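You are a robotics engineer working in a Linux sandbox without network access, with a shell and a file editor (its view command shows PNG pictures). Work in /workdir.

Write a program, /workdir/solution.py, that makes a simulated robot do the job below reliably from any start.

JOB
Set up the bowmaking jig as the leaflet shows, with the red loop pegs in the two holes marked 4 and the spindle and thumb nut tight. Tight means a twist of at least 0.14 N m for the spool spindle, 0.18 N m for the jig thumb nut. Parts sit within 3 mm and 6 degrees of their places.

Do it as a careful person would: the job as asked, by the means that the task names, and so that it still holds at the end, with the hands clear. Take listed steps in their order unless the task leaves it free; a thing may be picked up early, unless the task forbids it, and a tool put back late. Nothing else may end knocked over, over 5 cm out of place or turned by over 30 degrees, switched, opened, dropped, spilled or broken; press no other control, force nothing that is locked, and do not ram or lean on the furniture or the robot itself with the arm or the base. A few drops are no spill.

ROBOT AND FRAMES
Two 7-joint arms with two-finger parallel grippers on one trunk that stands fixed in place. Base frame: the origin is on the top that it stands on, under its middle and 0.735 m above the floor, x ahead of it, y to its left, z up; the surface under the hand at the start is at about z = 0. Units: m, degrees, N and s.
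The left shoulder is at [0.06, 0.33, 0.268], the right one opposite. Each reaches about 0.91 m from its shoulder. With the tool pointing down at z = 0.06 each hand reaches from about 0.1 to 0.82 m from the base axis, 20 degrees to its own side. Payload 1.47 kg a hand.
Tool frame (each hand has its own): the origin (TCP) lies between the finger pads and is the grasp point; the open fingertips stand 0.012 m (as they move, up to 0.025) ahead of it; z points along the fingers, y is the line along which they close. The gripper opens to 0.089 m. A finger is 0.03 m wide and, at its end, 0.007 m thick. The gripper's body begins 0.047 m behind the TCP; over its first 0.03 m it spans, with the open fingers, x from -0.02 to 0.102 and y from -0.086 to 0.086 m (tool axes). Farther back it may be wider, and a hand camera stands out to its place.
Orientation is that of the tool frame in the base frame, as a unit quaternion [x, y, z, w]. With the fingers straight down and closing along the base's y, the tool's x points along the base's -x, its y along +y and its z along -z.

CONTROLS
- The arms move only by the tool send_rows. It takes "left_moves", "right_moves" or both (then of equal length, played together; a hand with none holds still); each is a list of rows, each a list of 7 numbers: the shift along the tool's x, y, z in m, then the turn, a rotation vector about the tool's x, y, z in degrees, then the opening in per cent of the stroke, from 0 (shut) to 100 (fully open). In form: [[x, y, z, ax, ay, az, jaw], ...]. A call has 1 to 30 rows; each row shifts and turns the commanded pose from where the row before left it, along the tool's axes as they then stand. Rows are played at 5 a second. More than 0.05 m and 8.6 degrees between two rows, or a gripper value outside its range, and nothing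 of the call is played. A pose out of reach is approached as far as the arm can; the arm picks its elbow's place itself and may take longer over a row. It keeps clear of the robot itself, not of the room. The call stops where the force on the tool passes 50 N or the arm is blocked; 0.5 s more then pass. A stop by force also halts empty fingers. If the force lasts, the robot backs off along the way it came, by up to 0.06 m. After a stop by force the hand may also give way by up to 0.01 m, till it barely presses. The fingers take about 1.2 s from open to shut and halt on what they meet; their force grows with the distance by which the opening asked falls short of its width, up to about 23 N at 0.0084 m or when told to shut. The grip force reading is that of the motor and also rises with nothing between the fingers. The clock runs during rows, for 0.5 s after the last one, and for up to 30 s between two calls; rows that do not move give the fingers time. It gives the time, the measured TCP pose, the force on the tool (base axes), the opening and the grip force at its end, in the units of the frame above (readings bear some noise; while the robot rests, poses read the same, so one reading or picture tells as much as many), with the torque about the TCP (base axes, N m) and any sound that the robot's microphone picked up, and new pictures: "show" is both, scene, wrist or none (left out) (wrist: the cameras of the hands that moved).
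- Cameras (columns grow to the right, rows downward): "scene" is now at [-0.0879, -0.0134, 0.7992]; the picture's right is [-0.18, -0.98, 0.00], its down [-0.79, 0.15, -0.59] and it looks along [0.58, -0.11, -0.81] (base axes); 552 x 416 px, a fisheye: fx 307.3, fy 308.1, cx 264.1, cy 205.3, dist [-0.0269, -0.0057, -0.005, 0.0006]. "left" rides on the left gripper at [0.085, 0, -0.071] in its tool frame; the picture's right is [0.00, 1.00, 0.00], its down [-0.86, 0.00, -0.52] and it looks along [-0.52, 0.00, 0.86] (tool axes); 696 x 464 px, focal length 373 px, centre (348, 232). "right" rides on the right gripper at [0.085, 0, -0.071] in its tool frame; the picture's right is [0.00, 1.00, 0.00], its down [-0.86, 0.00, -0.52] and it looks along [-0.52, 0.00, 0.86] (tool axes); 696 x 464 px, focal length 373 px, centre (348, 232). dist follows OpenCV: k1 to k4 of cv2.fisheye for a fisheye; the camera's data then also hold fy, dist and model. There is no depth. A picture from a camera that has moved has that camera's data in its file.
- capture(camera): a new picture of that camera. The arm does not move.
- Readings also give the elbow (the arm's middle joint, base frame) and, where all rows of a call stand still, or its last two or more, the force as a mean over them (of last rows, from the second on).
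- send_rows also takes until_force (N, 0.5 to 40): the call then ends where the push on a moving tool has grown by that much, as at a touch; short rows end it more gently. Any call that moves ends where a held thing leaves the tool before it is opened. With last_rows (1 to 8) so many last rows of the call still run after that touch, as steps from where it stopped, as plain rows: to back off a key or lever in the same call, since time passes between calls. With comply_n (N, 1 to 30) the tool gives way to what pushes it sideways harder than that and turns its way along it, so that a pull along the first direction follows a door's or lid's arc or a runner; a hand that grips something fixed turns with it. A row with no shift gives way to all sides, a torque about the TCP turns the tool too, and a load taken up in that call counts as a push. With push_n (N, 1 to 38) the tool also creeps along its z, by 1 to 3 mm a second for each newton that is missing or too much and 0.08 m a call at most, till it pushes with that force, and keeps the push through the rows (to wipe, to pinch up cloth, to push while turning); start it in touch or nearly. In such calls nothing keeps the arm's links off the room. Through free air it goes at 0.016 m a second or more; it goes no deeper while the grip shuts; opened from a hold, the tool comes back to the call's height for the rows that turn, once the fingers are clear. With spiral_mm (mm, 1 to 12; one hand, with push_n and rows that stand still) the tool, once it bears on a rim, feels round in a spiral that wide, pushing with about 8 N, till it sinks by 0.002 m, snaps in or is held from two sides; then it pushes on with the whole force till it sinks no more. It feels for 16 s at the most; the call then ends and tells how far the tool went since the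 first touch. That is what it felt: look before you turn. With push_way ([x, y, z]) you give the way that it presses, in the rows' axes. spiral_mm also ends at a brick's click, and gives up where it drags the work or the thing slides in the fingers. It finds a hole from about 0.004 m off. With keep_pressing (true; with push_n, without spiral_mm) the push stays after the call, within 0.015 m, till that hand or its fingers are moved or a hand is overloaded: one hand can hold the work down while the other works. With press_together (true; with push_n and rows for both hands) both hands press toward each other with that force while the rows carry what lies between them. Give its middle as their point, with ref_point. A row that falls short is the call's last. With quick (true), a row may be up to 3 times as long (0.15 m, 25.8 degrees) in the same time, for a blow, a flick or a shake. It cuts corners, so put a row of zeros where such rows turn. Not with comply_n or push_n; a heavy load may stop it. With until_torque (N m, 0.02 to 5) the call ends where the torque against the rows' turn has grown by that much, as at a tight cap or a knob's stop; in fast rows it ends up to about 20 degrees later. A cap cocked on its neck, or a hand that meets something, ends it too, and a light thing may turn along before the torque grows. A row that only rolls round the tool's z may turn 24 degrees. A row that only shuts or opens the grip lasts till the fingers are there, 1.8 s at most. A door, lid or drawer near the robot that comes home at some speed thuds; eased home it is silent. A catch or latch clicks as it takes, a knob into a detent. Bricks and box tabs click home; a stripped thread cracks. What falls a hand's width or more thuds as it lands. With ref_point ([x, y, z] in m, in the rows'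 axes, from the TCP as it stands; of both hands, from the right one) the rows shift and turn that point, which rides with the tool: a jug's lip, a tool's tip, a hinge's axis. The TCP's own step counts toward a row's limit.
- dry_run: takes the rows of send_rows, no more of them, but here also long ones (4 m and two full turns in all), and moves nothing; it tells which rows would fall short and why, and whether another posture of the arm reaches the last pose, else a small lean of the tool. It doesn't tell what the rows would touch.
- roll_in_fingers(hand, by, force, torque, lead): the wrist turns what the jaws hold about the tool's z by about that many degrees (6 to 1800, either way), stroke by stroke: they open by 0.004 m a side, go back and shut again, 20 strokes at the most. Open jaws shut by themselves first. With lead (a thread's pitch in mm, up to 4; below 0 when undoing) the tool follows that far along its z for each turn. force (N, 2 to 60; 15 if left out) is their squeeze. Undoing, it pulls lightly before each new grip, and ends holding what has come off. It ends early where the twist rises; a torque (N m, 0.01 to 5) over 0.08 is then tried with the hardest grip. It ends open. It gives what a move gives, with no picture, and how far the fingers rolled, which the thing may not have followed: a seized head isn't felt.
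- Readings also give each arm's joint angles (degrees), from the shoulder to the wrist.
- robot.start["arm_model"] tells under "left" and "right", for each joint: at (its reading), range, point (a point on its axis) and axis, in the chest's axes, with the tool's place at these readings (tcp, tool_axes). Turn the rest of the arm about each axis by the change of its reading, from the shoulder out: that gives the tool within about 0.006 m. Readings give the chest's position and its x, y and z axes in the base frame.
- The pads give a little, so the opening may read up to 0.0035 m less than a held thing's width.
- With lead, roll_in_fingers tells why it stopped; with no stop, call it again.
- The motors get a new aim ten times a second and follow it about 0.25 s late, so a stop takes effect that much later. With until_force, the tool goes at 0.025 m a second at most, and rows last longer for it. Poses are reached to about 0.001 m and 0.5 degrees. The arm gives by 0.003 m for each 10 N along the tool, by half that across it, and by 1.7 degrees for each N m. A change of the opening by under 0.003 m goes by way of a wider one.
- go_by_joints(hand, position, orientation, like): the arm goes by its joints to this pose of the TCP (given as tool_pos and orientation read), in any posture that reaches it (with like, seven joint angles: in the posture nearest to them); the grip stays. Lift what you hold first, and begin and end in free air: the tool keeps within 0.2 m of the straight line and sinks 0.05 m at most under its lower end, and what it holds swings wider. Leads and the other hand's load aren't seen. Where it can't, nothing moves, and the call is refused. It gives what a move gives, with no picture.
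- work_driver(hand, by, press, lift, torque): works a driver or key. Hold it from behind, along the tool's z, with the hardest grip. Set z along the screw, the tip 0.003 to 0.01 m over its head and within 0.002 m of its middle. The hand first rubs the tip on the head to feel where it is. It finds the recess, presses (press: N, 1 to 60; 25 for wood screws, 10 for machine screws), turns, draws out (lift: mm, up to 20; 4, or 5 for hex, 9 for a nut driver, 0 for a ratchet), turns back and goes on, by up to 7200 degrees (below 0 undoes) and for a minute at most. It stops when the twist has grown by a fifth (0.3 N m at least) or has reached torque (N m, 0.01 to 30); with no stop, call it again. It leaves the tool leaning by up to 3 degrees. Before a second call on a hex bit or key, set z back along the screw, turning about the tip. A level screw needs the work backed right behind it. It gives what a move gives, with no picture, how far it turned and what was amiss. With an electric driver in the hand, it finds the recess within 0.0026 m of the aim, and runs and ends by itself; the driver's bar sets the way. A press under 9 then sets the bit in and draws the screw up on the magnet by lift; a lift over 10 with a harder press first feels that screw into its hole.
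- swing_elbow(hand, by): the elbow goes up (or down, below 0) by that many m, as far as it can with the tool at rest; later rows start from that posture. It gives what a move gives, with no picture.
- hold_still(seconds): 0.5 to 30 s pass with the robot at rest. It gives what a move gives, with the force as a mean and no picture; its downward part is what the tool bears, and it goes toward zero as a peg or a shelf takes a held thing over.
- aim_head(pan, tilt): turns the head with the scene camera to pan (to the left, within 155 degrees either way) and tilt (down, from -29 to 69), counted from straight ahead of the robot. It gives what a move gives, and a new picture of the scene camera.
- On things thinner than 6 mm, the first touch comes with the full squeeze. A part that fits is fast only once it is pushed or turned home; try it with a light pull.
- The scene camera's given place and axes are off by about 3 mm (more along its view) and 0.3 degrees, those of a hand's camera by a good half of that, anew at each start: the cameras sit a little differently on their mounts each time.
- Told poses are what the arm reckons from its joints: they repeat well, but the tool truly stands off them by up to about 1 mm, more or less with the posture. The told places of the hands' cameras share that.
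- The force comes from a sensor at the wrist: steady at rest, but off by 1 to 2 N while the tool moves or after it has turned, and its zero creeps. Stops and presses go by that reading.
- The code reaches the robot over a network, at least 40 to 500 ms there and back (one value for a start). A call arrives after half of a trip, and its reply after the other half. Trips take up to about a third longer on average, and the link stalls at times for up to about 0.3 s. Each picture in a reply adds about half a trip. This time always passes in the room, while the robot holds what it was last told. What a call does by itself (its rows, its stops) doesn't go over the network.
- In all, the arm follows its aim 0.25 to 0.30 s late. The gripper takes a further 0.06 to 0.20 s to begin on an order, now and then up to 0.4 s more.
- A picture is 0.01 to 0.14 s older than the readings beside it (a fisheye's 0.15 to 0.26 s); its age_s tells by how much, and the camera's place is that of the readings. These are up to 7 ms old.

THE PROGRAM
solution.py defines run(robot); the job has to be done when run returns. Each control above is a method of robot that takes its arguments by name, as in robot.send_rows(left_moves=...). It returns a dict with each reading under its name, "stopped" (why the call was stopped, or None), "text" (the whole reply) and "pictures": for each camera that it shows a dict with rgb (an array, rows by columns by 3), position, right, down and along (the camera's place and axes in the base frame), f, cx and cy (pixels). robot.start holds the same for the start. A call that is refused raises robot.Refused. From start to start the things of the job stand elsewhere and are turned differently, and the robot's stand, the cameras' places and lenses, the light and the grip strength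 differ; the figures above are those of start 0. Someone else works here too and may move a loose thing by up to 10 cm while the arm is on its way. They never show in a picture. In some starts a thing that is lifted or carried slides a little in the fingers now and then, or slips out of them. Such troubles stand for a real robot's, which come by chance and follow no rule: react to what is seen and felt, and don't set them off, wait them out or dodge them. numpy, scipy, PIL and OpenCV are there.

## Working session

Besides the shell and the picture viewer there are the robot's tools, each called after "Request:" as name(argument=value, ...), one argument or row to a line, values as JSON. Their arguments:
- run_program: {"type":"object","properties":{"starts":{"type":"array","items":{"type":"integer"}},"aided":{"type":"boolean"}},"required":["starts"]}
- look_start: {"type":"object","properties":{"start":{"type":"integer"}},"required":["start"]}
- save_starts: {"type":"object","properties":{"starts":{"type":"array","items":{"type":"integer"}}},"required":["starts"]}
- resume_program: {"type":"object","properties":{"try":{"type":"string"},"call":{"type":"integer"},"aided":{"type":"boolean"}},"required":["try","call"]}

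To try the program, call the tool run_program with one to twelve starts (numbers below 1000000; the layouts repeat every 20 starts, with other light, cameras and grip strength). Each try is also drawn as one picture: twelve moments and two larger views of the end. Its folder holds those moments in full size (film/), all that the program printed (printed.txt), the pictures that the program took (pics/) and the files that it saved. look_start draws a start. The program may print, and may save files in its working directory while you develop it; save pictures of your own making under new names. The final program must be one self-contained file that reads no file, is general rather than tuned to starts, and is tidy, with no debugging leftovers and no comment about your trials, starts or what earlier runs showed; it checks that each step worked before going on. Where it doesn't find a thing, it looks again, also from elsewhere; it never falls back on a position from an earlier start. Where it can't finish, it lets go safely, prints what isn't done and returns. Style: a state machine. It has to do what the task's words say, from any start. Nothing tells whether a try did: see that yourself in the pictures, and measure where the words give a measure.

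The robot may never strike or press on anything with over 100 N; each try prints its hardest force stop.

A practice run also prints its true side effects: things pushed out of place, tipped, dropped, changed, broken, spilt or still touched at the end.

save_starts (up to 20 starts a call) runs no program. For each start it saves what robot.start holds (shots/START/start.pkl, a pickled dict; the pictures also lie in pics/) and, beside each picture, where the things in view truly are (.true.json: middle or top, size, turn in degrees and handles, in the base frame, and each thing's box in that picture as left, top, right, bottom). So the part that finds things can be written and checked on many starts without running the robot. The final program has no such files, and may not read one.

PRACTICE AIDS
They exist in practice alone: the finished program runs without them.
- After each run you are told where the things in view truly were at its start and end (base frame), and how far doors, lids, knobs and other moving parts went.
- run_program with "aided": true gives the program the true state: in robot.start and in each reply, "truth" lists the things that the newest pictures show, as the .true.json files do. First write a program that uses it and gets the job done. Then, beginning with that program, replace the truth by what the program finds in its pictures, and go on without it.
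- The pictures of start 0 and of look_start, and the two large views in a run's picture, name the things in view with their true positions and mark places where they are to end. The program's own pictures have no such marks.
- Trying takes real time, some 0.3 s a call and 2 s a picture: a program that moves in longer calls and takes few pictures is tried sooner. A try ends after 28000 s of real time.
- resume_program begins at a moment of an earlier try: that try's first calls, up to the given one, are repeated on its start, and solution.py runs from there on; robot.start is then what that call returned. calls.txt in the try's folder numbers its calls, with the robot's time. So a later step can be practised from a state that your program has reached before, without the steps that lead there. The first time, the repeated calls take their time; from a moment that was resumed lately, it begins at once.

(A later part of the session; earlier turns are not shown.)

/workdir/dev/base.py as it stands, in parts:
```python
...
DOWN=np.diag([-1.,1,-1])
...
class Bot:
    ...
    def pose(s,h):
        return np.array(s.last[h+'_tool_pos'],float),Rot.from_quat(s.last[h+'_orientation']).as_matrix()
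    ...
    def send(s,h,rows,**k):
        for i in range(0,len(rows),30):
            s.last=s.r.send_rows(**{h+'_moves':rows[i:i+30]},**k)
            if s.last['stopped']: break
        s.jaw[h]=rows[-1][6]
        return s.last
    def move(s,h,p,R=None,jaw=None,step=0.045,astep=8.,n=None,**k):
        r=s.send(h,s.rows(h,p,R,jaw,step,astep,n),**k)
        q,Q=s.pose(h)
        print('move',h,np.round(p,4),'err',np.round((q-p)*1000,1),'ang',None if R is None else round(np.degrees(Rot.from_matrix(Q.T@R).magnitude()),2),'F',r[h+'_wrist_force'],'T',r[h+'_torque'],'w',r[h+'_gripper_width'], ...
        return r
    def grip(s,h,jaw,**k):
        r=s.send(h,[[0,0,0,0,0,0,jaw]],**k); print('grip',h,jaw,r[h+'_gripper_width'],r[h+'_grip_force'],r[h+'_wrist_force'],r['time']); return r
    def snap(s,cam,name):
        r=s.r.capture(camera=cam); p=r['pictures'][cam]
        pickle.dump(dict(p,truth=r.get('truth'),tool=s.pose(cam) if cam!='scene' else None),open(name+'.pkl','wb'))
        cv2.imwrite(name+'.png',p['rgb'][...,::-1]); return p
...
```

Request:
run_program(
  starts=[0],
  aided=true,
)

```text
start 0: the program ran to its end; ended at 61 s after 55 calls; force stops 0; side effects: none; picture: runs/004_start0/film.png
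truly, at the start (base frame, m): tall dowel middle [0.481, 0.31, 0.072], turned -90.0 degrees; tall dowel middle [0.481, 0.25, 0.072], turned -90.0 degrees; loop peg middle [0.311, 0.18, 0.047], turned -90.0 degrees; loop peg middle [0.311, 0.12, 0.047], turned -90.0 degrees; wide ribbon spool middle [0.293, -0.16, 0.03], turned -1.0 degrees; tension washer middle [0.514, -0.234, 0.014], turned -163.0 degrees; spool spindle middle [0.516, -0.331, 0.047], turned 6.0 degrees; jig thumb nut middle [0.426, -0.345, 0.015], turned 78.0 degrees; bowmaking jig middle [0.43, -0.01, 0.027], turned -90.0 degrees; jig project board middle [0.498, -0.01, 0.015], turned -90.0 degrees; leaflet middle [0.684, -0.01, 0.142], turned -90.0 degrees
truly, at the end (base frame, m): tall dowel middle [0.481, 0.31, 0.072], turned -90.0 degrees; tall dowel middle [0.481, 0.25, 0.072], turned -90.0 degrees; loop peg middle [0.311, 0.18, 0.047], turned -90.0 degrees; loop peg middle [0.311, 0.12, 0.047], turned -90.0 degrees; wide ribbon spool middle [0.293, -0.16, 0.03], turned -1.0 degrees; tension washer middle [0.514, -0.234, 0.014], turned -163.0 degrees; spool spindle middle [0.516, -0.331, 0.047], turned 6.0 degrees; jig thumb nut middle [0.426, -0.345, 0.015], turned 78.0 degrees; bowmaking jig middle [0.43, -0.01, 0.027], turned -90.0 degrees; jig project board middle [0.498, -0.01, 0.015], turned -90.0 degrees
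 -128.3]
move right [ 0.2478 -0.16    0.2091] err [0.3 0.4 0.6] ang 0.31 F [-0.2, 0.9, 0.1] T [-0.12, -0.01, -0.08] w 0.0889 stop None t 41.7 [-103.9, 66.3, 173.7, 172.8, -43.0, 68.3, -92.4]
move right [ 0.2478 -0.16    0.1191] err [-0.5  0.7 10. ] ang 0.23 F [-0.5, -0.1, 0.1] T [0.0, -0.05, 0.01] w 0.0889 stop None t 42.9 [-95.6, 58.8, 156.1, 180.2, -64.3, 61.9, -74.7]
move right [ 0.2478 -0.16    0.2091] err [ 0.5 -0.2 -0.3] ang 0.27 F [0.1, 0.0, 0.5] T [-0.01, 0.04, 0.0] w 0.0889 stop None t 44.2 [-82.1, 71.4, 157.6, 170.9, -56.5, 84.0, -80.4]
move right [ 0.35 -0.3   0.3 ] err [0.  0.1 1.3] ang 0.28 F [0.0, 0.3, 0.1] T [-0.04, 0.0, 0.0] w 0.0889 stop None t 45.8 [-86.1, 75.3, 135.9, 132.0, -45.9, 110.4, -119.9]
move left [0.481 0.28  0.272] err [ 0.6  0.8 -0.2] ang 0.47 F [-0.1, -0.1, 0.0] T [-0.01, -0.02, -0.01] w 0.0889 stop None t 47.6 [82.3, -27.5, -64.0, 119.1, -25.5, 75.5, -151.7]
move left [0.481 0.28  0.167] err [-0.3 -0.5 -0.4] ang 0.34 F [-0.1, 0.1, 0.2] T [-0.02, -0.01, 0.0] w 0.0889 stop None t 48.9 [89.4, -23.6, -78.1, 131.1, -27.4, 57.3, -152.2]
move left [0.3974 0.28   0.2389] err [-0.7 -0.3 -0.6] ang 0.52 F [-0.5, -0.4, -0.1] T [0.05, -0.07, 0.0] w 0.0889 stop None t 50.5 [48.7, -58.7, -34.5, 162.1, -54.1, 51.8, -130.5]
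move left [0.3974 0.28   0.1889] err [-0.1 -0.3  0.2] ang 0.32 F [0.3, 0.0, 0.3] T [-0.01, 0.03, -0.04] w 0.0889 stop None t 51.5 [47.4, -53.7, -41.5, 166.6, -62.7, 42.6, -126.5]
move left [0.3974 0.28   0.2889] err [ 0.  -0.2  0.6] ang 0.51 F [-0.3, 0.2, 0.2] T [-0.01, -0.04, -0.04] w 0.0889 stop None t 53.2 [51.3, -60.5, -30.3, 155.0, -47.2, 59.8, -134.4]
move left [0.311 0.15  0.247] err [ 0.5 -0.7 -0.6] ang 0.67 F [0.3, 0.0, -0.1] T [0.0, 0.05, 0.0] w 0.0889 stop None t 54.9 [70.0, -37.2, -28.2, 142.6, -17.5, 72.4, -127.3]
move left [0.311 0.15  0.107] err [ 0.5  0.5 -0.2] ang 0.34 F [0.3, 0.0, -0.1] T [-0.01, 0.05, -0.01] w 0.0889 stop None t 56.3 [71.4, -24.3, -38.2, 158.0, -21.4, 43.7, -128.2]
move left [0.2274 0.15   0.2139] err [-0.1  0.7 -1.3] ang 0.73 F [-0.3, 0.0, -0.7] T [0.0, -0.09, -0.04] w 0.0889 stop None t 58.0 [69.5, -64.9, 2.0, 171.1, -29.6, 65.5, -99.1]
move left [0.2274 0.15   0.1639] err [ 0.1 -0.5  0.6] ang 0.51 F [0.0, 0.4, 0.4] T [-0.06, 0.01, -0.06] w 0.0889 stop None t 59.0 [67.7, -60.1, 1.9, 176.7, -32.1, 56.6, -94.6]
move left [0.2274 0.15   0.2639] err [-0.1  0.3 -0.4] ang 0.33 F [0.2, -0.1, 0.3] T [0.01, 0.02, -0.02] w 0.0889 stop None t 60.5 [69.9, -64.4, 1.9, 162.7, -27.5, 72.9, -103.1]
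```

```bash
cd /workdir; cat > dev/mont.py <<'E'
import sys
from PIL import Image, ImageDraw
import os
out,cols=sys.argv[1],int(sys.argv[2]); fs=sys.argv[3:]
sc=float(os.environ.get('SC',1)); crop=os.environ.get('CROP')
ims=[Image.open(f).convert('RGB') for f in fs]
if crop: ims=[i.crop(tuple(map(int,crop.split(',')))) for i in ims]
ims=[i.resize((int(i.width*sc),int(i.height*sc)),Image.LANCZOS) for i in ims]
g=float(os.environ.get('GAM',1))
if g!=1: ims=[i.point(lambda v:255*(v/255)**g) for i in ims]
w=max(i.width for i in ims);h=max(i.height for i in ims)
W=Image.new('RGB',(w*cols,h*((len(ims)+cols-1)//cols)))
for k,(i,f) in enumerate(zip(ims,fs)):
    ImageDraw.Draw(i).text((3,3),'/'.join(f.split('/')[-2:]),fill=(0,255,255))
    W.paste(i,(w*(k%cols),h*(k//cols)))
W.save(out)
E
cd runs/004_start0; python3 ../../dev/mont.py /tmp/m.png 3 jig*.png washer0.png spindle?.png nut0.png; python3 ../../dev/mont.py /tmp/m2.png 3 nut1.png spool?.png dowel?.png peg?.png; head -30 printed.txt | cut -c1-200
```

```text
move left [0.3  0.35 0.3 ] err [-0.2  0.4  0.4] ang 0.43 F [-0.1, 0.2, 0.1] T [-0.01, 0.0, 0.0] w 0.0889 stop None t 1.7 [54.3, -64.6, -33.3, 141.3, -30.1, 97.4, -146.1]
move right [0.4857 0.06   0.1003] err [-0.2  0.3 -0.9] ang 0.39 F [0.1, 0.6, -0.7] T [-0.07, 0.03, 0.07] w 0.0889 stop None t 4.0 [54.9, 58.2, -38.8, 58.9, 44.3, 102.0, -159.7]
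move right [ 0.4857 -0.03    0.1003] err [-0.6  0.   0.1] ang 0.41 F [-0.2, 0.1, 0.4] T [0.01, -0.06, 0.01] w 0.0889 stop None t 5.5 [57.9, 48.7, -44.0, 79.4, 40.1, 96.4, -171.6]
move right [ 0.4857 -0.13    0.1003] err [ 0.4  0.5 -0.2] ang 0.1 F [-0.1, -0.3, 0.3] T [0.04, -0.04, -0.02] w 0.0889 stop None t 7.0 [46.2, 36.8, -33.3, 92.9, 26.0, 88.2, -175.3]
move right [0.47  0.03  0.075] err [ 0.2 -0.2  0.1] ang 0.49 F [-0.1, -0.1, 0.1] T [0.03, -0.01, 0.0] w 0.0889 stop None t 8.9 [72.1, 30.4, -34.3, 108.5, 22.7, 48.3, -153.9]
move right [ 0.47  -0.16   0.075] err [ 0.1 -0.9 -0.6] ang 0.26 F [0.1, -0.4, 0.5] T [0.04, 0.02, 0.0] w 0.0889 stop None t 10.7 [65.9, 12.9, -43.3, 133.5, 14.5, 37.6, -168.2]
move right [ 0.47 -0.2   0.2 ] err [ 0.4 -0.1  1. ] ang 0.38 F [0.1, -0.1, 0.7] T [0.01, 0.0, 0.0] w 0.0889 stop None t 12.2 [65.4, -8.7, -46.2, 128.2, -7.5, 57.6, -156.4]
move right [ 0.514 -0.234  0.164] err [-0.3  0.6 -0.6] ang 0.47 F [0.0, -0.3, 0.6] T [0.04, 0.01, 0.0] w 0.0889 stop None t 13.2 [62.1, 5.5, -51.0, 123.8, 5.2, 53.1, -172.1]
move right [ 0.514 -0.234  0.049] err [-0.4  0.2 -0.3] ang 0.28 F [0.1, 0.1, 0.3] T [-0.01, 0.01, 0.0] w 0.0889 stop None t 14.7 [31.8, 17.1, -19.6, 129.5, 9.9, 34.9, -175.3]
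move right [ 0.514 -0.234  0.164] err [-0.1 -0.2 -0.1] ang 0.49 F [0.4, 0.4, 0.1] T [-0.06, 0.04, -0.01] w 0.0889 stop None t 16.2 [32.5, 3.2, -20.8, 124.6, 1.4, 52.0, -168.8]
move right [ 0.516 -0.331  0.197] err [-0.2 -0.3  0.7] ang 0.54 F [-0.5, -0.1, 0.2] T [0.01, -0.08, -0.01] w 0.0889 stop None t 19.3 [-86.2, 32.1, 96.2, 121.2, -34.9, 66.7, -153.9]
move right [ 0.516 -0.331  0.102] err [-0.7  0.5 -1. ] ang 0.28 F [-0.1, 0.0, 0.3] T [0.01, -0.02, 0.0] w 0.0889 stop None t 20.6 [-74.2, 34.8, 78.7, 127.1, -43.3, 54.4, -149.2]
move right [ 0.516 -0.331  0.197] err [ 0.6 -0.8  0.2] ang 0.4 F [-0.1, 0.0, -0.3] T [0.01, -0.02, 0.0] w 0.0889 stop None t 22.1 [-85.8, 31.3, 95.7, 121.1, -34.7, 66.6, -153.6]
move right [ 0.4708 -0.331   0.2261] err [-0.1  0.7  0.1] ang 0.5 F [-0.4, 0.2, 0.1] T [-0.04, -0.02, -0.03] w 0.0889 stop None t 23.7 [-128.8, 47.1, 127.9, 154.7, -67.2, 37.4, -132.8]
move right [ 0.4708 -0.331   0.1361] err [ 0.2 -0.2 -0.1] ang 0.23 F [0.1, -0.3, 0.2] T [0.01, 0.04, 0.01] w 0.0889 stop None t 25.0 [-123.5, 28.1, 110.6, 155.7, -93.5, 15.5, -109.9]
move right [ 0.4708 -0.331   0.2261] err [0.2 0.5 0.5] ang 0.16 F [0.0, 0.2, 0.0] T [-0.04, 0.0, -0.03] w 0.0889 stop None t 26.6 [-130.0, 46.7, 128.2, 155.0, -66.9, 35.9, -133.0]
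move right [ 0.426 -0.345  0.165] err [ 0.8 -0.5  0. ] ang 0.28 F [0.1, -0.1, 0.1] T [0.01, 0.01, -0.01] w 0.0889 stop None t 28.2 [-112.2, 37.2, 115.3, 141.2, -38.3, 62.7, -151.8]
move right [ 0.426 -0.345  0.05 ] err [-0.6  0.1  0.5] ang 0.43 F [0.2, -0.2, 0.7] T [0.04, 0.03, 0.01] w 0.0889 stop None t 29.5 [-91.4, 26.9, 84.7, 147.2, -44.7, 39.7, -150.0]
move right [ 0.426 -0.345  0.165] err [-0.6 -0.3  0. ] ang 0.38 F [-0.4, -0.5, 0.4] T [0.04, -0.05, 0.0] w 0.0889 stop None t 31.0 [-113.3, 36.8, 116.0, 141.7, -37.5, 62.0, -152.3]
move right [ 0.3808 -0.345   0.1941] err [-0.2  1.8 -0.2] ang 0.37 F [0.1, 0.0, -0.3] T [-0.01, -0.01, -0.01] w 0.0889 stop None t 33.0 [-153.3, 64.1, 138.5, 174.2, -61.2, 37.8, -144.1]
move right [ 0.3808 -0.345   0.1041] err [-0.   0.4 56.6] ang 0.3 F [0.0, 0.4, 0.1] T [-0.06, 0.04, -0.04] w 0.0889 stop None t 34.4 [-173.5, 47.8, 155.2, 179.9, -41.1, 13.9, -158.9]
move right [ 0.3808 -0.345   0.1941] err [ 0.4 -0.1 -0. ] ang 0.34 F [0.1, 0.2, -0.3] T [-0.05, -0.02, -0.03] w 0.0889 stop None t 35.5 [-166.5, 57.5, 151.3, 176.5, -41.9, 26.8, -157.7]
move right [ 0.293 -0.16   0.18 ] err [-0.2 -0.3 -1. ] ang 0.54 F [-0.3, 0.2, -0.1] T [-0.03, -0.06, -0.01] w 0.0889 stop None t 37.1 [-116.0, 37.6, 153.9, 155.1, -18.4, 60.8, -128.2]
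move right [ 0.293 -0.16   0.065] err [-0.6 -0.2 -0.4] ang 0.38 F [-0.3, 0.1, 0.2] T [0.0, -0.04, 0.0] w 0.0889 stop None t 38.6 [-112.8, 19.2, 144.4, 164.5, -20.2, 33.0, -129.4]
move right [ 0.293 -0.16   0.18 ] err [0.2 0.4 0. ] ang 0.47 F [-0.6, -0.1, 0.0] T [0.02, -0.08, -0.01] w 0.0889 stop None t 40.0 [-114.9, 37.8, 152.6, 154.8, -18.5, 61.1, -128.3]
move right [ 0.2478 -0.16    0.2091] err [0.3 0.4 0.6] ang 0.31 F [-0.2, 0.9, 0.1] T [-0.12, -0.01, -0.08] w 0.0889 stop None t 41.7 [-103.9, 66.3, 173.7, 172.8, -43.0, 68.3, -92.4]
move right [ 0.2478 -0.16    0.1191] err [-0.5  0.7 10. ] ang 0.23 F [-0.5, -0.1, 0.1] T [0.0, -0.05, 0.01] w 0.0889 stop None t 42.9 [-95.6, 58.8, 156.1, 180.2, -64.3, 61.9, -74.7]
move right [ 0.2478 -0.16    0.2091] err [ 0.5 -0.2 -0.3] ang 0.27 F [0.1, 0.0, 0.5] T [-0.01, 0.04, 0.0] w 0.0889 stop None t 44.2 [-82.1, 71.4, 157.6, 170.9, -56.5, 84.0, -80.4]
move right [ 0.35 -0.3   0.3 ] err [0.  0.1 1.3] ang 0.28 F [0.0, 0.3, 0.1] T [-0.04, 0.0, 0.0] w 0.0889 stop None t 45.8 [-86.1, 75.3, 135.9, 132.0, -45.9, 110.4, -119.9]
move left [0.481 0.28  0.272] err [ 0.6  0.8 -0.2] ang 0.47 F [-0.1, -0.1, 0.0] T [-0.01, -0.02, -0.01] w 0.0889 stop None t 47.6 [82.3, -27.5, -64.0, 119.1, -25.5, 75.5, -151.7]
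```

View /tmp/m.png

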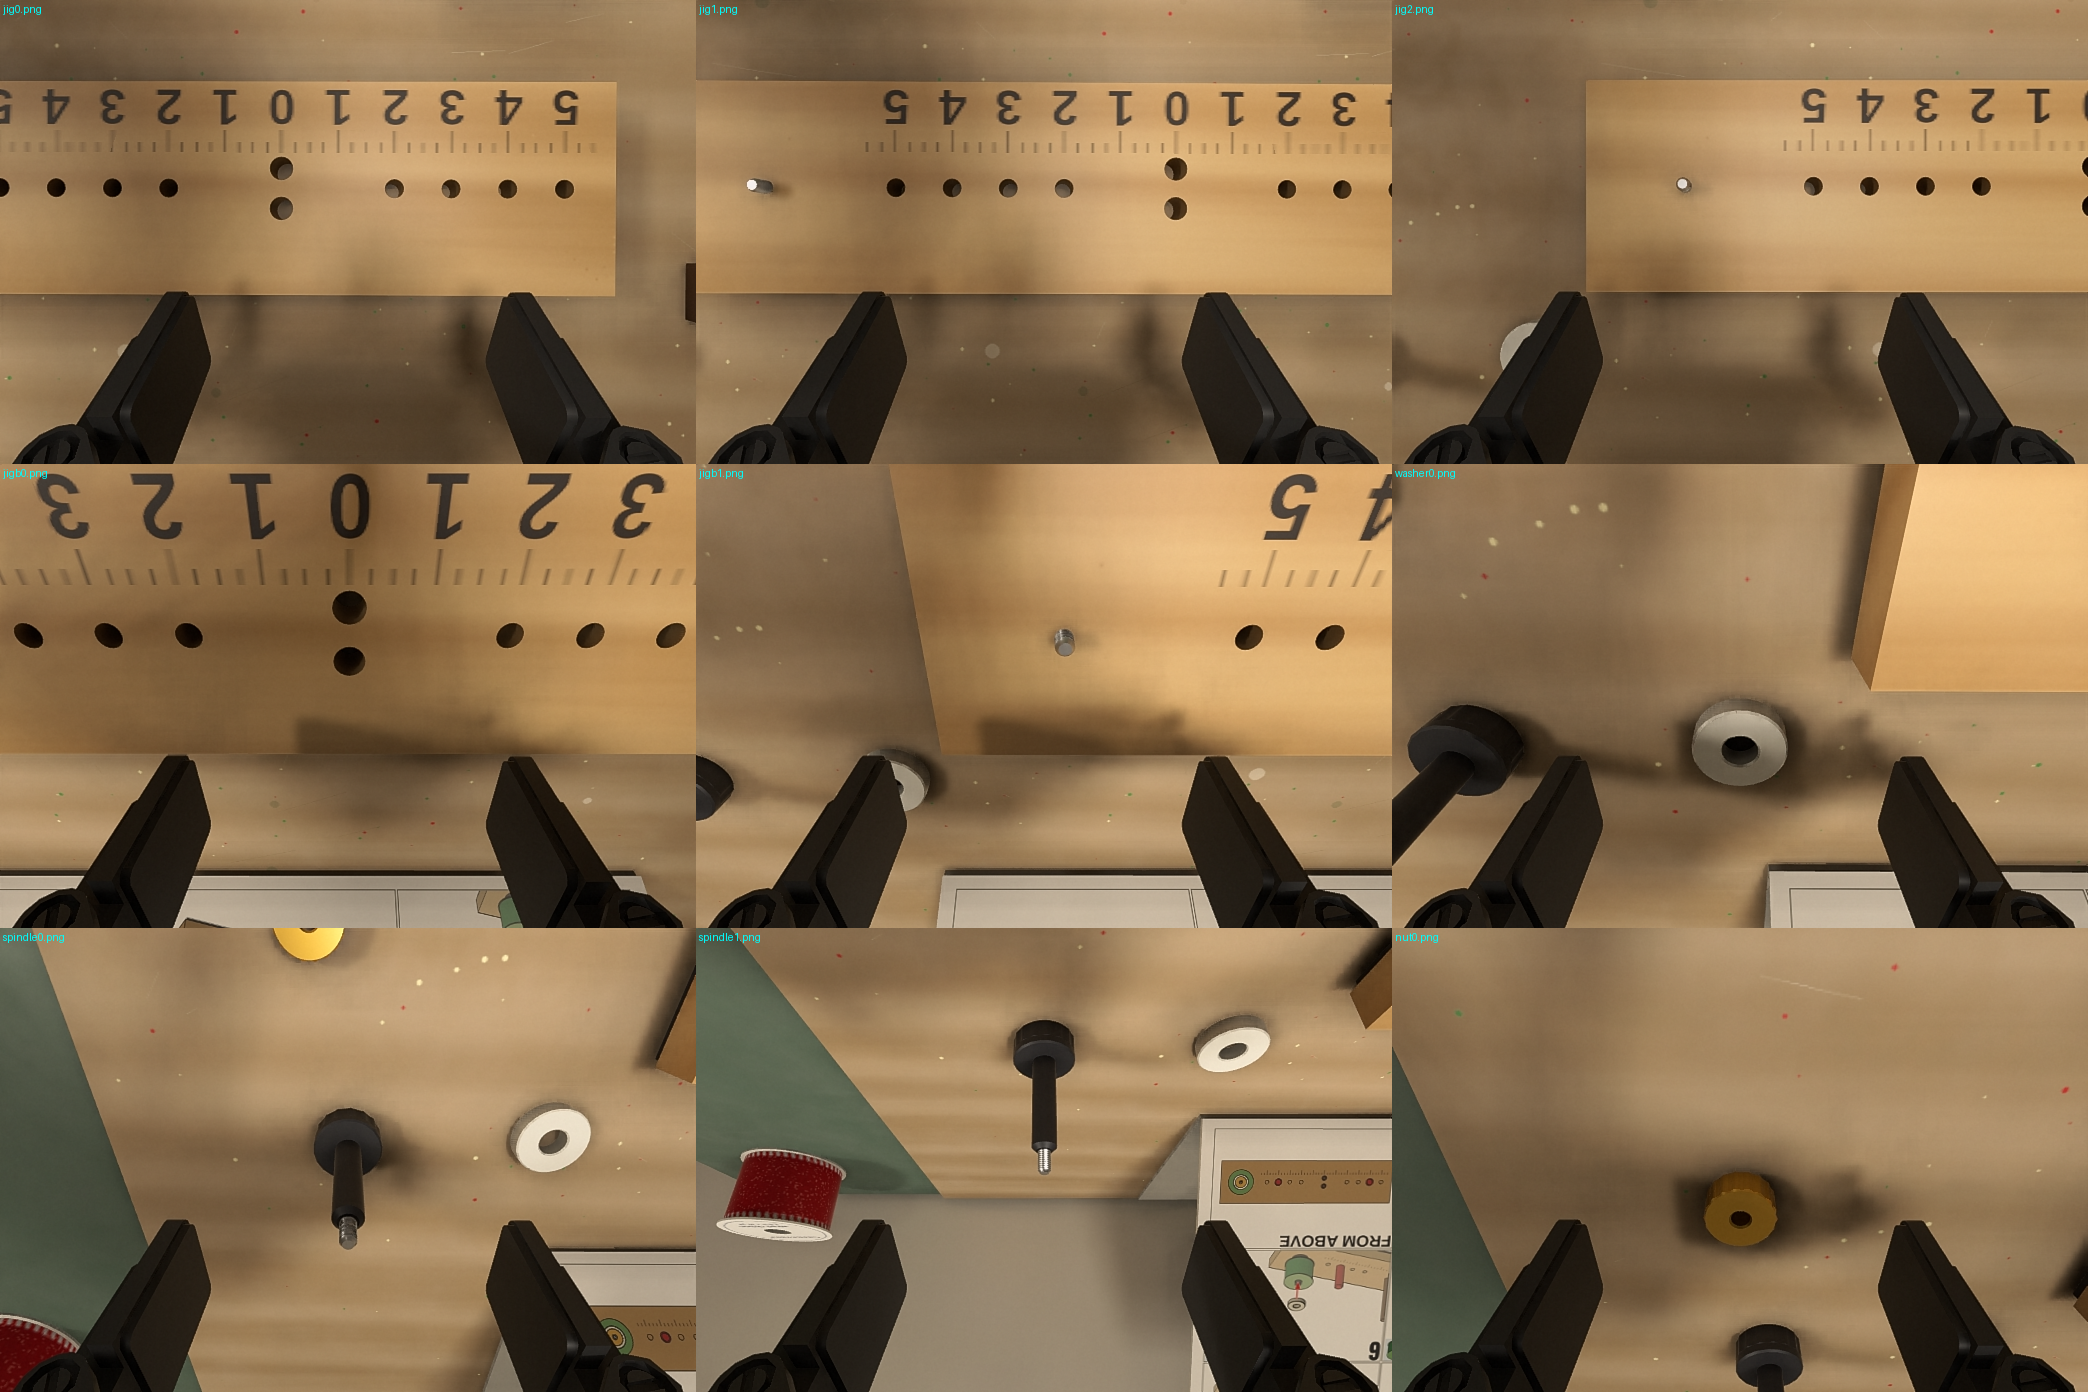

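View /tmp/m2.png

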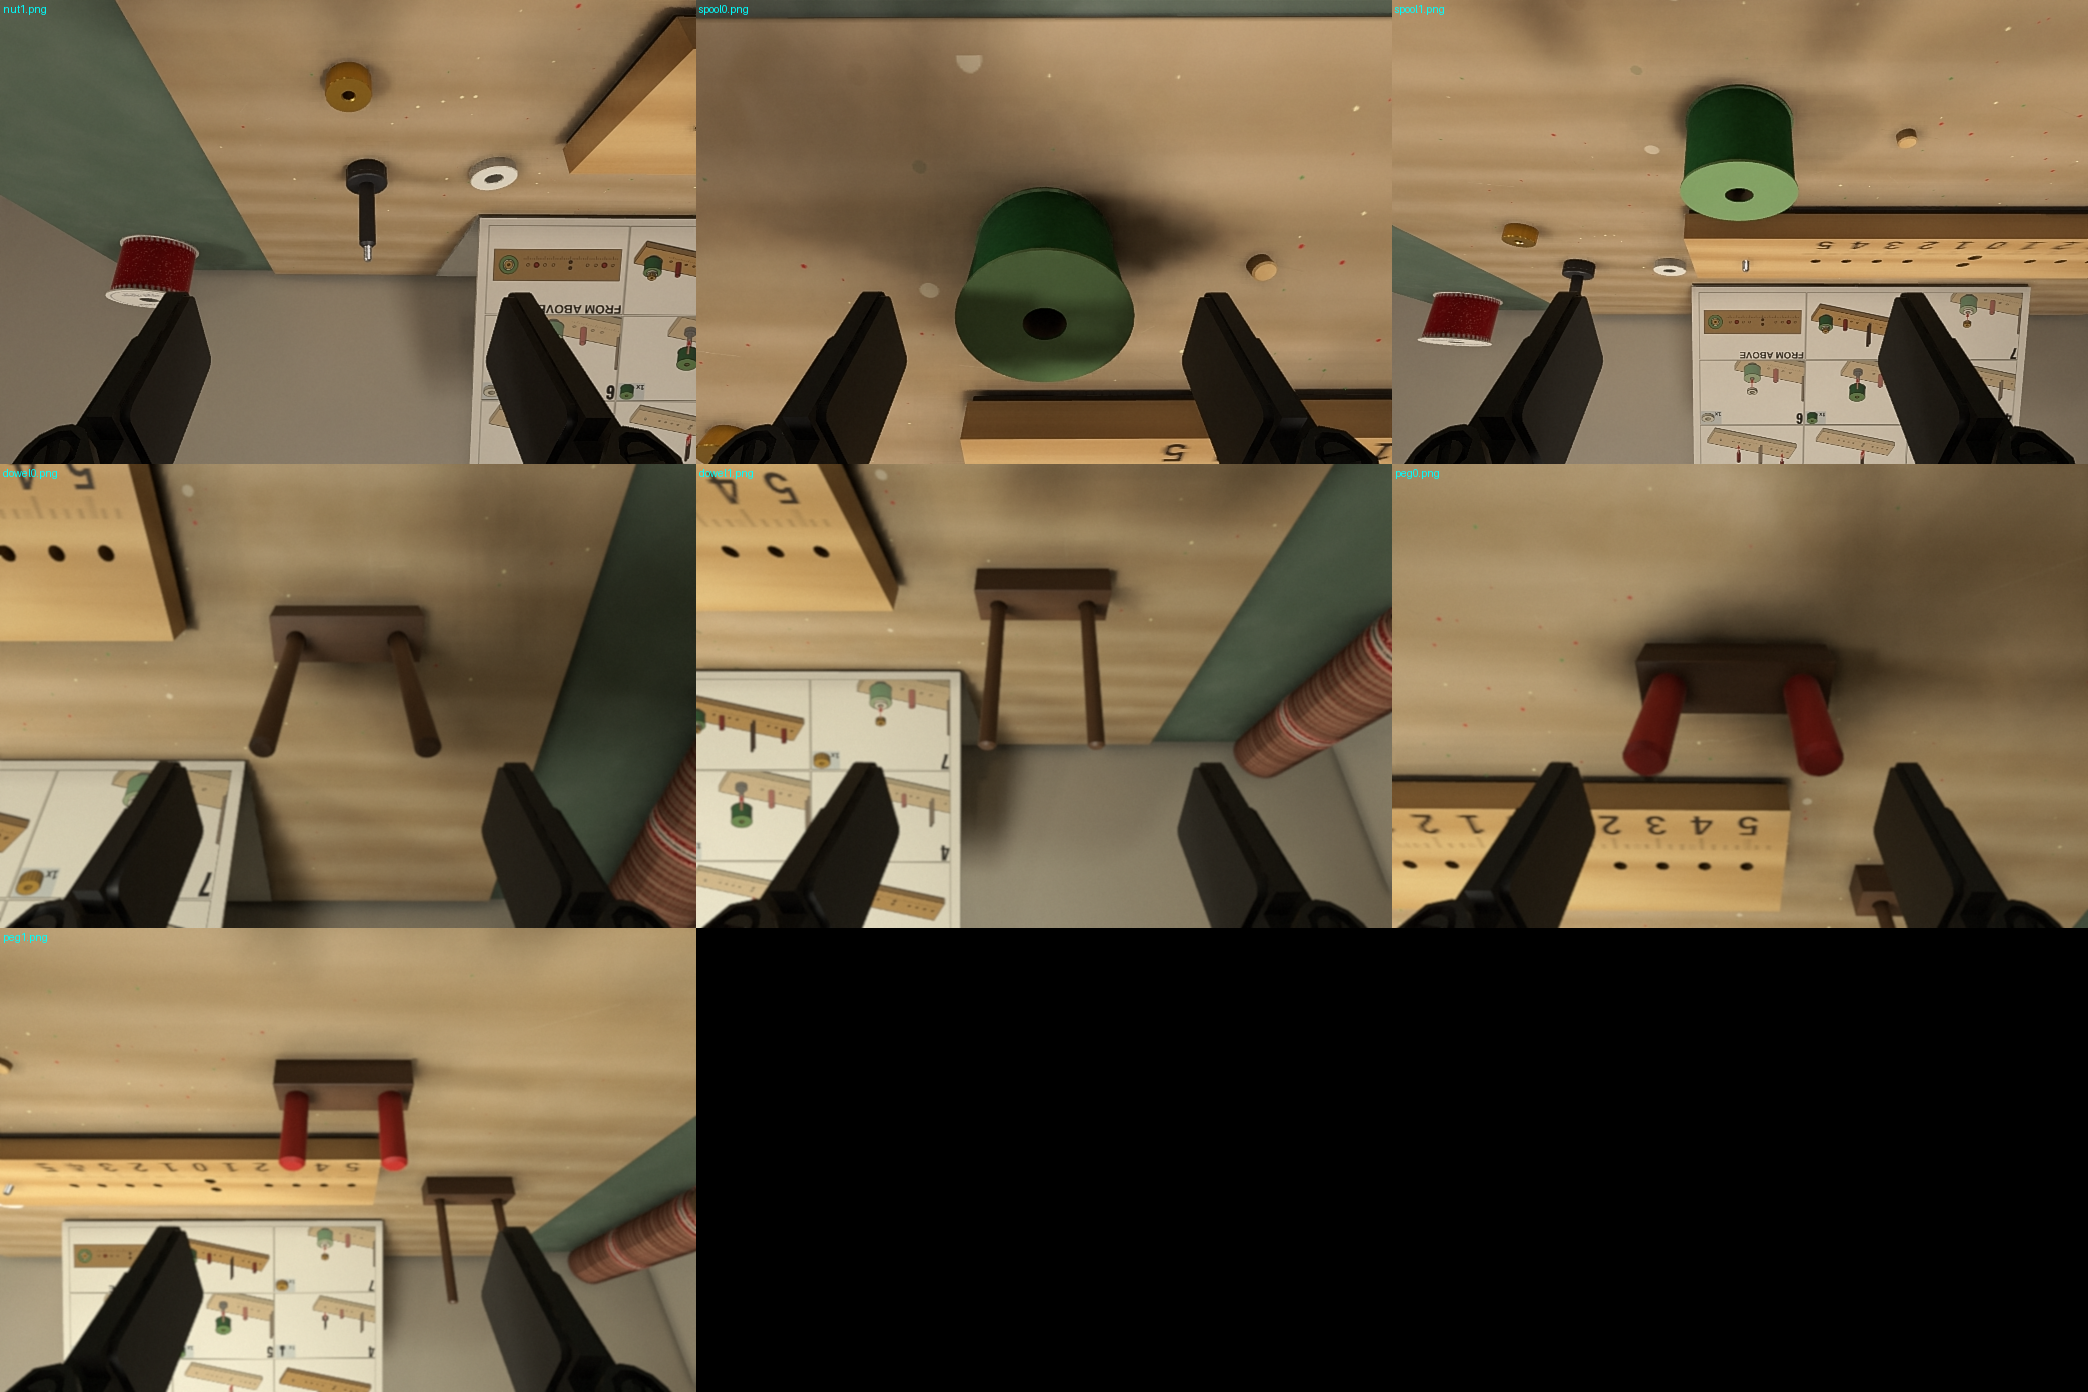

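```bash
cd /workdir; cat > dev/ut.py <<'E'
import numpy as np, cv2, pickle, json, glob, os
def load(f):
    if f.endswith('.pkl'): return pickle.load(open(f,'rb'))
    d=json.load(open(f[:-4]+'.json')); d={k:(np.array(v) if isinstance(v,list) else v) for k,v in d.items()}
    d['rgb']=cv2.imread(f[:-4]+'.png')[...,::-1].copy(); return d
def ray(p,u,v):
    d=p['along']+p['right']*(u-p['cx'])/p['f']+p['down']*(v-p['cy'])/p['f']; return d/np.linalg.norm(d)
def onz(p,u,v,z):
    d=ray(p,u,v); return p['position']+d*(z-p['position'][2])/d[2]
def proj(p,X):
    d=np.asarray(X)-p['position']; z=d@p['along']
    return np.stack([p['cx']+p['f']*(d@p['right'])/z,p['cy']+p['f']*(d@p['down'])/z],-1)
def ortho(p,z,x0,x1,y0,y1,res):
    xs=np.arange(x1,x0,-res); ys=np.arange(y1,y0,-res)
    X=np.stack([*np.meshgrid(xs,ys,indexing='ij'),np.full((len(xs),len(ys)),z)],-1)
    uv=proj(p,X).astype(np.float32)
    return cv2.remap(p['rgb'],uv[...,0],uv[...,1],cv2.INTER_CUBIC),xs,ys
E
cd runs/004_start0; python3 - <<'E'
import sys; sys.path.insert(0,'/workdir/dev')
from ut import *
from scipy import ndimage as ni
np.set_printoptions(precision=4,suppress=True,linewidth=150)
for n in ['jig0','jig1','jig2','jigb0','jigb1']:
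    p=load(n+'.pkl')
    im,xs,ys=ortho(p,0.035,0.41,0.45,-0.2,0.19,0.0001)
    g=im[...,0].astype(float); bg=cv2.morphologyEx(g,cv2.MORPH_CLOSE,np.ones((150,150)))
    m=(g<0.7*bg)&(bg>50)
    l,k=ni.label(m)
    print(n)
    for i in range(1,k+1):
        a=(l==i).sum()
        if 3500<a<12000:
            c=ni.center_of_mass(l==i); print('  ',round(xs[0]-c[0]*1e-4,5),round(ys[0]-c[1]*1e-4,5),'d',round(2*np.sqrt(a/np.pi)*0.1,2))
print(load('jig0.pkl')['truth'])
E
SC=4 CROP=270,150,430,340 GAM=0.6 python3 ../../dev/mont.py /tmp/m.png 3 spindle0.png nut0.png washer0.png; SC=4 CROP=270,70,430,260 GAM=0.6 python3 ../../dev/mont.py /tmp/m2.png 3 spindle1.png spool1.png jigb1.png
```

```text
jig0
   0.42978 -0.09598 d 6.97
   0.43909 0.0302 d 10.57
   0.43047 0.15763 d 8.56
   0.4304 0.13218 d 8.51
   0.43029 0.10673 d 8.49
   0.43017 0.08123 d 8.53
   0.42993 -0.02076 d 8.63
   0.42983 -0.04625 d 8.6
   0.42976 -0.07178 d 8.6
   0.42106 0.03026 d 10.58
jig1
   0.4394 0.03027 d 10.5
   0.43064 0.10637 d 8.53
   0.43056 0.08103 d 8.52
   0.43025 -0.02053 d 8.52
   0.4302 -0.04596 d 8.55
   0.43015 -0.07142 d 8.52
   0.43009 -0.09685 d 8.58
   0.42957 -0.15587 d 7.53
   0.42142 0.03031 d 10.48
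jig2
   0.43035 -0.02037 d 8.56
   0.43027 -0.04576 d 8.57
   0.43019 -0.07116 d 8.56
   0.43011 -0.09656 d 8.54
jigb0
   0.43962 0.03017 d 10.53
   0.43091 0.13174 d 8.54
   0.43084 0.10635 d 8.51
   0.43078 0.08098 d 8.53
   0.43051 -0.02053 d 8.6
   0.43045 -0.04592 d 8.57
   0.43038 -0.07134 d 8.59
   0.4217 0.03024 d 10.55
jigb1
   0.43303 -0.15389 d 7.31
   0.4311 -0.07104 d 8.55
   0.43103 -0.09644 d 8.54
[{'name': 'tall dowel', 'centre': [0.481, 0.31, 0.072], 'size': [0.01, 0.01, 0.12], 'yaw': -90.0, 'tilt': 0, 'foot_top_z': [0.012, 0.132]}, {'name': 'tall dowel', 'centre': [0.481, 0.25, 0.072], 'size': [0.01, 0.01, 0.12], 'yaw': -90.0, 'tilt': 0, 'foot_top_z': [0.012, 0.132]}, {'name': 'loop peg', 'centre': [0.311, 0.18, 0.047], 'size': [0.016, 0.016, 0.066], 'yaw': -90.0, 'tilt': 0, 'foot_top_z': [0.014, 0.08]}, {'name': 'loop peg', 'centre': [0.311, 0.12, 0.047], 'size': [0.016, 0.016, 0.066], 'yaw': -90.0, 'tilt': 0, 'foot_top_z': [0.014, 0.08]}, {'name': 'wide ribbon spool', 'centre': [0.293, -0.16, 0.03], 'size': [0.056, 0.056, 0.042], 'yaw': -1.0, 'tilt': 0, 'foot_top_z': [0.009, 0.051]}, {'name': 'tension washer', 'centre': [0.514, -0.234, 0.014], 'size': [0.034, 0.032, 0.009], 'yaw': -163.0, 'tilt': 0, 'foot_top_z': [0.009, 0.018]}, {'name': 'spool spindle', 'centre': [0.516, -0.331, 0.047], 'size': [0.032, 0.032, 0.075], 'yaw': 6.0, 'tilt': 0, 'foot_top_z': [0.009, 0.084]}, {'name': 'jig thumb nut', 'centre': [0.426, -0.345, 0.015], 'size': [0.026, 0.025, 0.012], 'yaw': 78.0, 'tilt': 0, 'foot_top_z': [0.009, 0.021]}, {'name': 'jig project board', 'centre': [0.498, -0.01, 0.015], 'size': [0.88, 0.575, 0.03], 'yaw': -90.0, 'tilt': 0, 'foot_top_z': [0.0, 0.03]}, {'name': 'bowmaking jig', 'centre': [0.43, -0.01, 0.027], 'size': [0.38, 0.096, 0.036], 'yaw':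 -90.0, 'tilt': 0, 'foot_top_z': [0.009, 0.045]}, {'name': 'leaflet', 'centre': [0.684, -0.01, 0.142], 'size': [0.42, 0.193, 0.265], 'yaw': -90.0, 'tilt': 0, 'foot_top_z': [0.009, 0.274]}]
```

View /tmp/m.png

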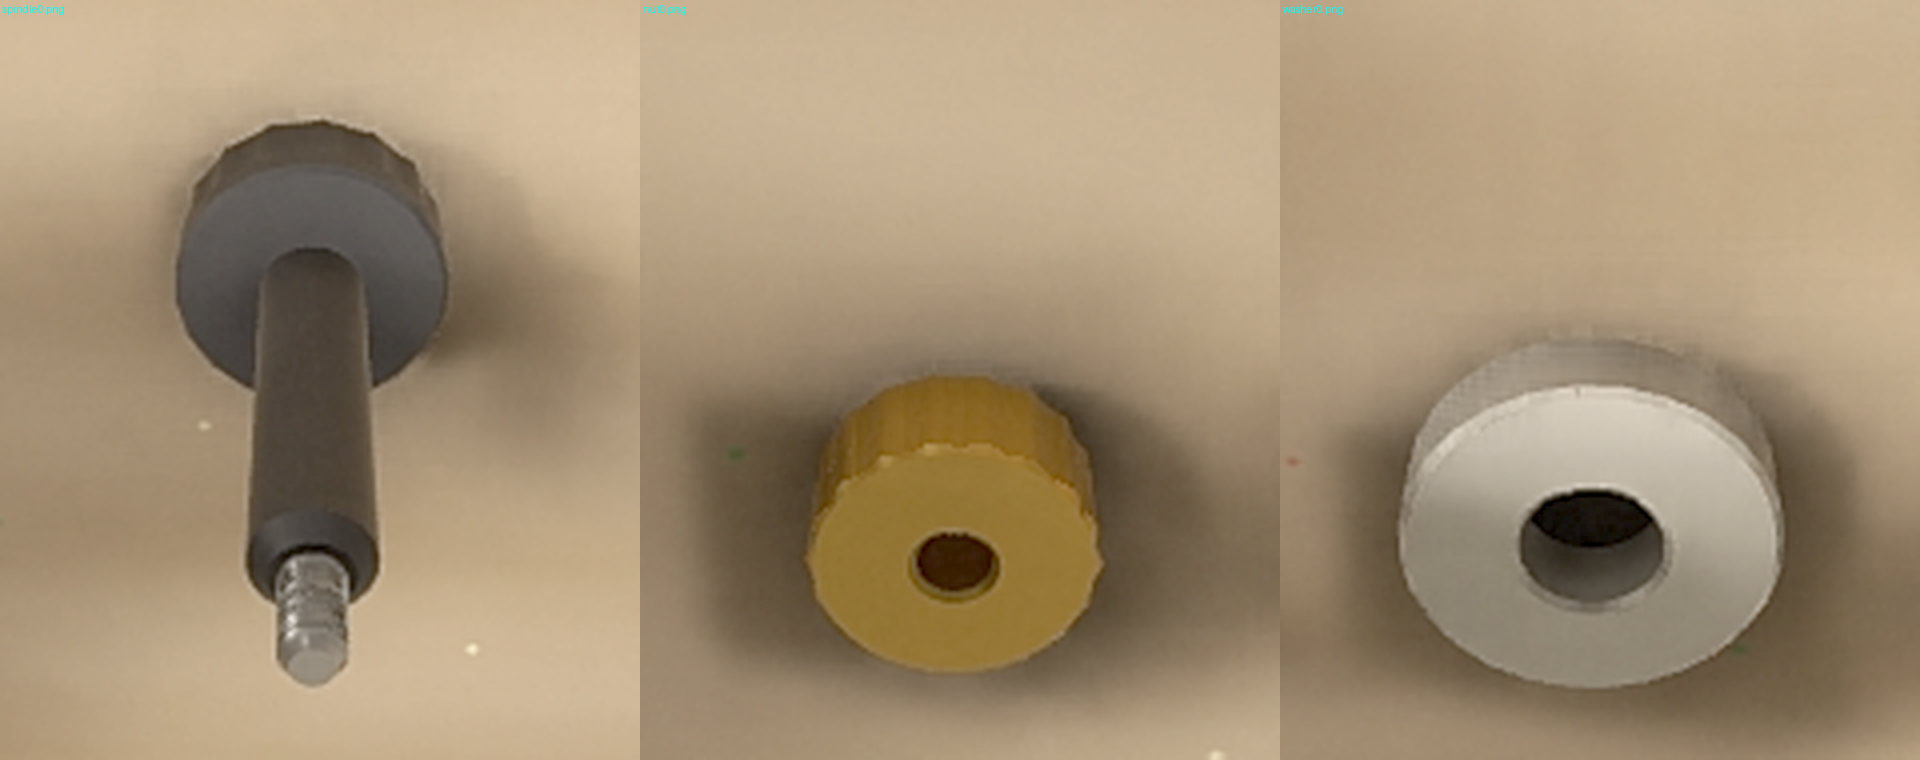

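View /tmp/m2.png

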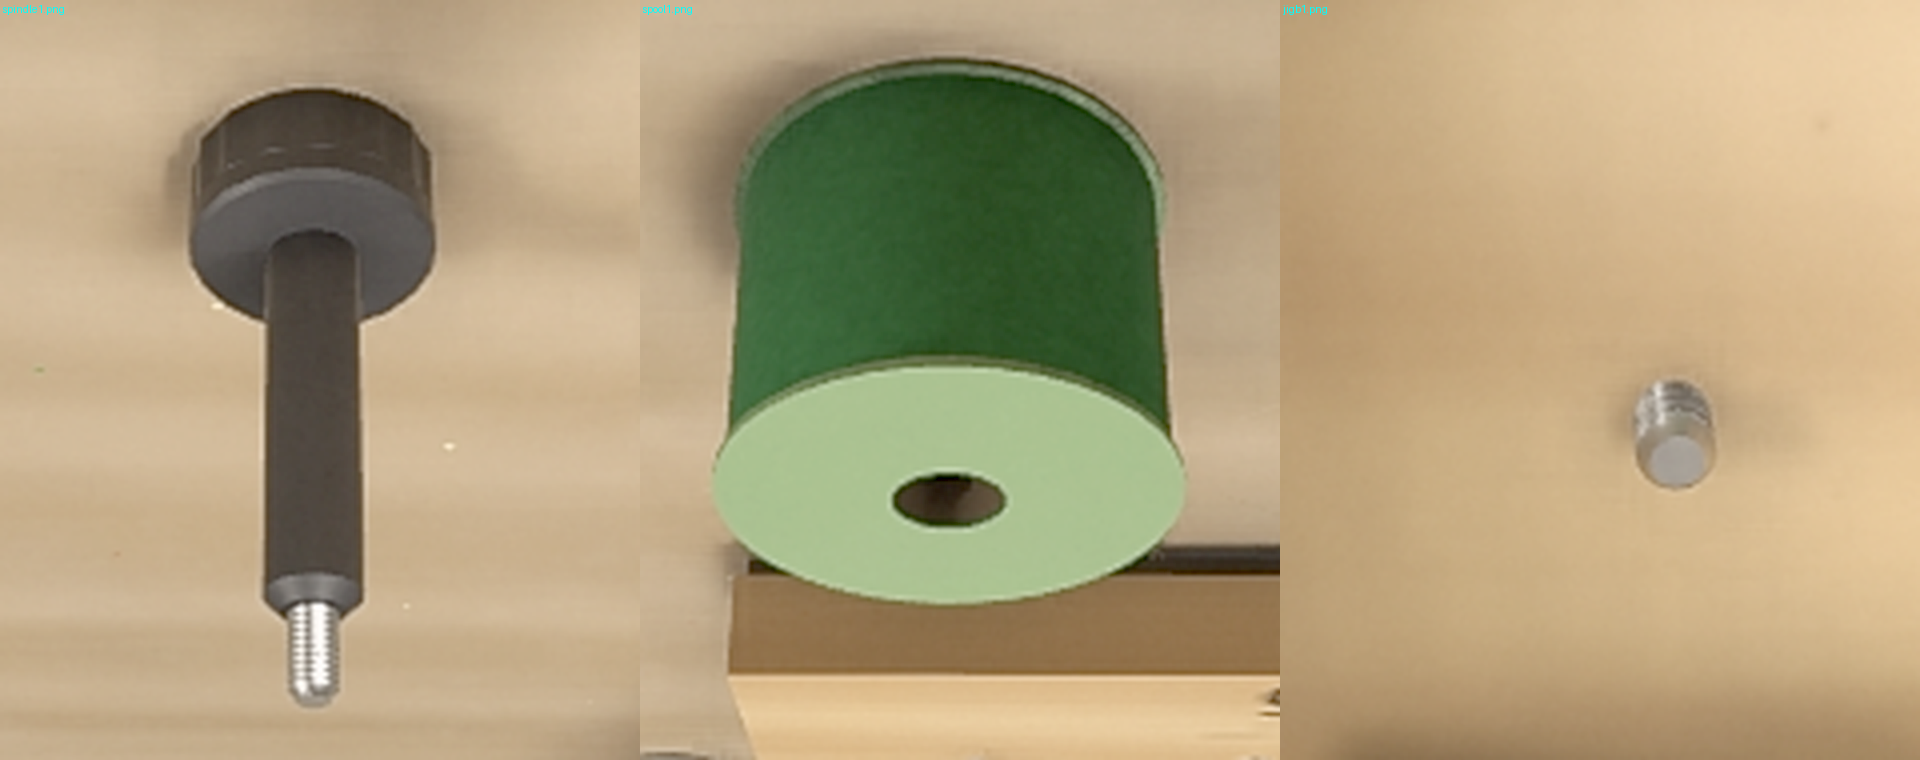

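```bash
cd /workdir; cat >> dev/base.py <<'E'
    def show(s,h,tag=''):
        r=s.last; t=r['text']
        extra=[l for l in t.split('\n') if not l.startswith(('left_','right_','chest','head','time','pictures'))]
        print(tag,'t',r['time'],r[h+'_tool_pos'],r[h+'_orientation'],'F',r[h+'_wrist_force'],'T',r[h+'_torque'],'w',r[h+'_gripper_width'],'g',r[h+'_grip_force'],'stop',r['stopped'],extra)
    def truth(s,*names):
        r=s.r.capture(camera='scene')
        for t in r['truth']:
            if any(n in t['name'] for n in names): print('   TRUTH',t['name'],t['centre'],t['yaw'],t['tilt'],t['foot_top_z'])
        return r['truth']
E
cat > dev/e3.py <<'E'
def run(robot):
    b=Bot(robot)
    b.move('right',[0.35,-0.3,0.3],DOWN)
    h='left'
    b.move(h,[0.45,0.25,0.25],DOWN)
    for i in range(3):
        b.send(h,[[0,0,0,0,0,0,100]]*2); b.show(h,'zero')
    for i in range(3):
        b.send(h,[[0.0003,0,0,0,0,0,100]]); b.show(h,'0.3mm')
    for j in (60,30,0):
        b.grip(h,j); b.snap(h,f'fing{j}')
    for k,(src,dst,zg,off) in enumerate([((0.481,0.25),(0.4395,0.030),0.112,0),((0.481,0.31),(0.4215,0.030),0.112,-0.006),((0.311,0.12),(0.4305,0.030-0.1016),0.07,0),((0.311,0.18),(0.4305,0.030+0.1016),0.07,0)]):
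        b.move(h,[src[0]+off,src[1],0.2],DOWN,jaw=35)
        b.move(h,[src[0]+off,src[1],zg],DOWN,step=0.02)
        b.move(h,[src[0]+off,src[1],zg],DOWN)
        b.grip(h,0); b.show(h,'gripped')
        b.move(h,[src[0]+off,src[1],zg+0.005],DOWN); b.show(h,'pull')
        b.move(h,[src[0]+off,src[1],zg+0.05],DOWN,step=0.01)
        b.snap(h,f'held{k}'); b.truth('dowel' if k<2 else 'peg')
        if k>=2: b.move(h,[src[0]+off,src[1],0.13],DOWN)
        if k==2: b.move(h,[src[0]+off,dst[1],0.13],DOWN)
        b.move(h,[dst[0]+off,dst[1],zg+0.05],DOWN)
        b.move(h,[dst[0]+off,dst[1],zg+0.03],DOWN)
        b.snap(h,f'over{k}'); b.truth('dowel' if k<2 else 'peg')
        b.move(h,[dst[0]+off,dst[1],zg-0.005],DOWN,step=0.002,until_force=4); b.show(h,'touch')
        b.snap(h,f'touch{k}'); b.truth('dowel' if k<2 else 'peg')
        b.send(h,[[0,0,0,0,0,0,0]]*5,push_n=15,spiral_mm=4); b.show(h,'spiral')
        b.truth('dowel' if k<2 else 'peg')
        b.send(h,[[0,0,0,0,0,0,0]]*10,push_n=25); b.show(h,'push')
        b.truth('dowel' if k<2 else 'peg')
        b.send(h,[[0,0,-0.001,0,0,0,0]]*14,until_force=4); b.show(h,'pull')
        b.truth('dowel' if k<2 else 'peg')
        b.grip(h,35)
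        p,_=b.pose(h); b.move(h,[p[0],p[1],0.2],DOWN); b.snap(h,f'after{k}')
        b.truth('dowel' if k<2 else 'peg')
E
cat dev/base.py dev/e3.py > solution.py
```

```text
(no output)
```

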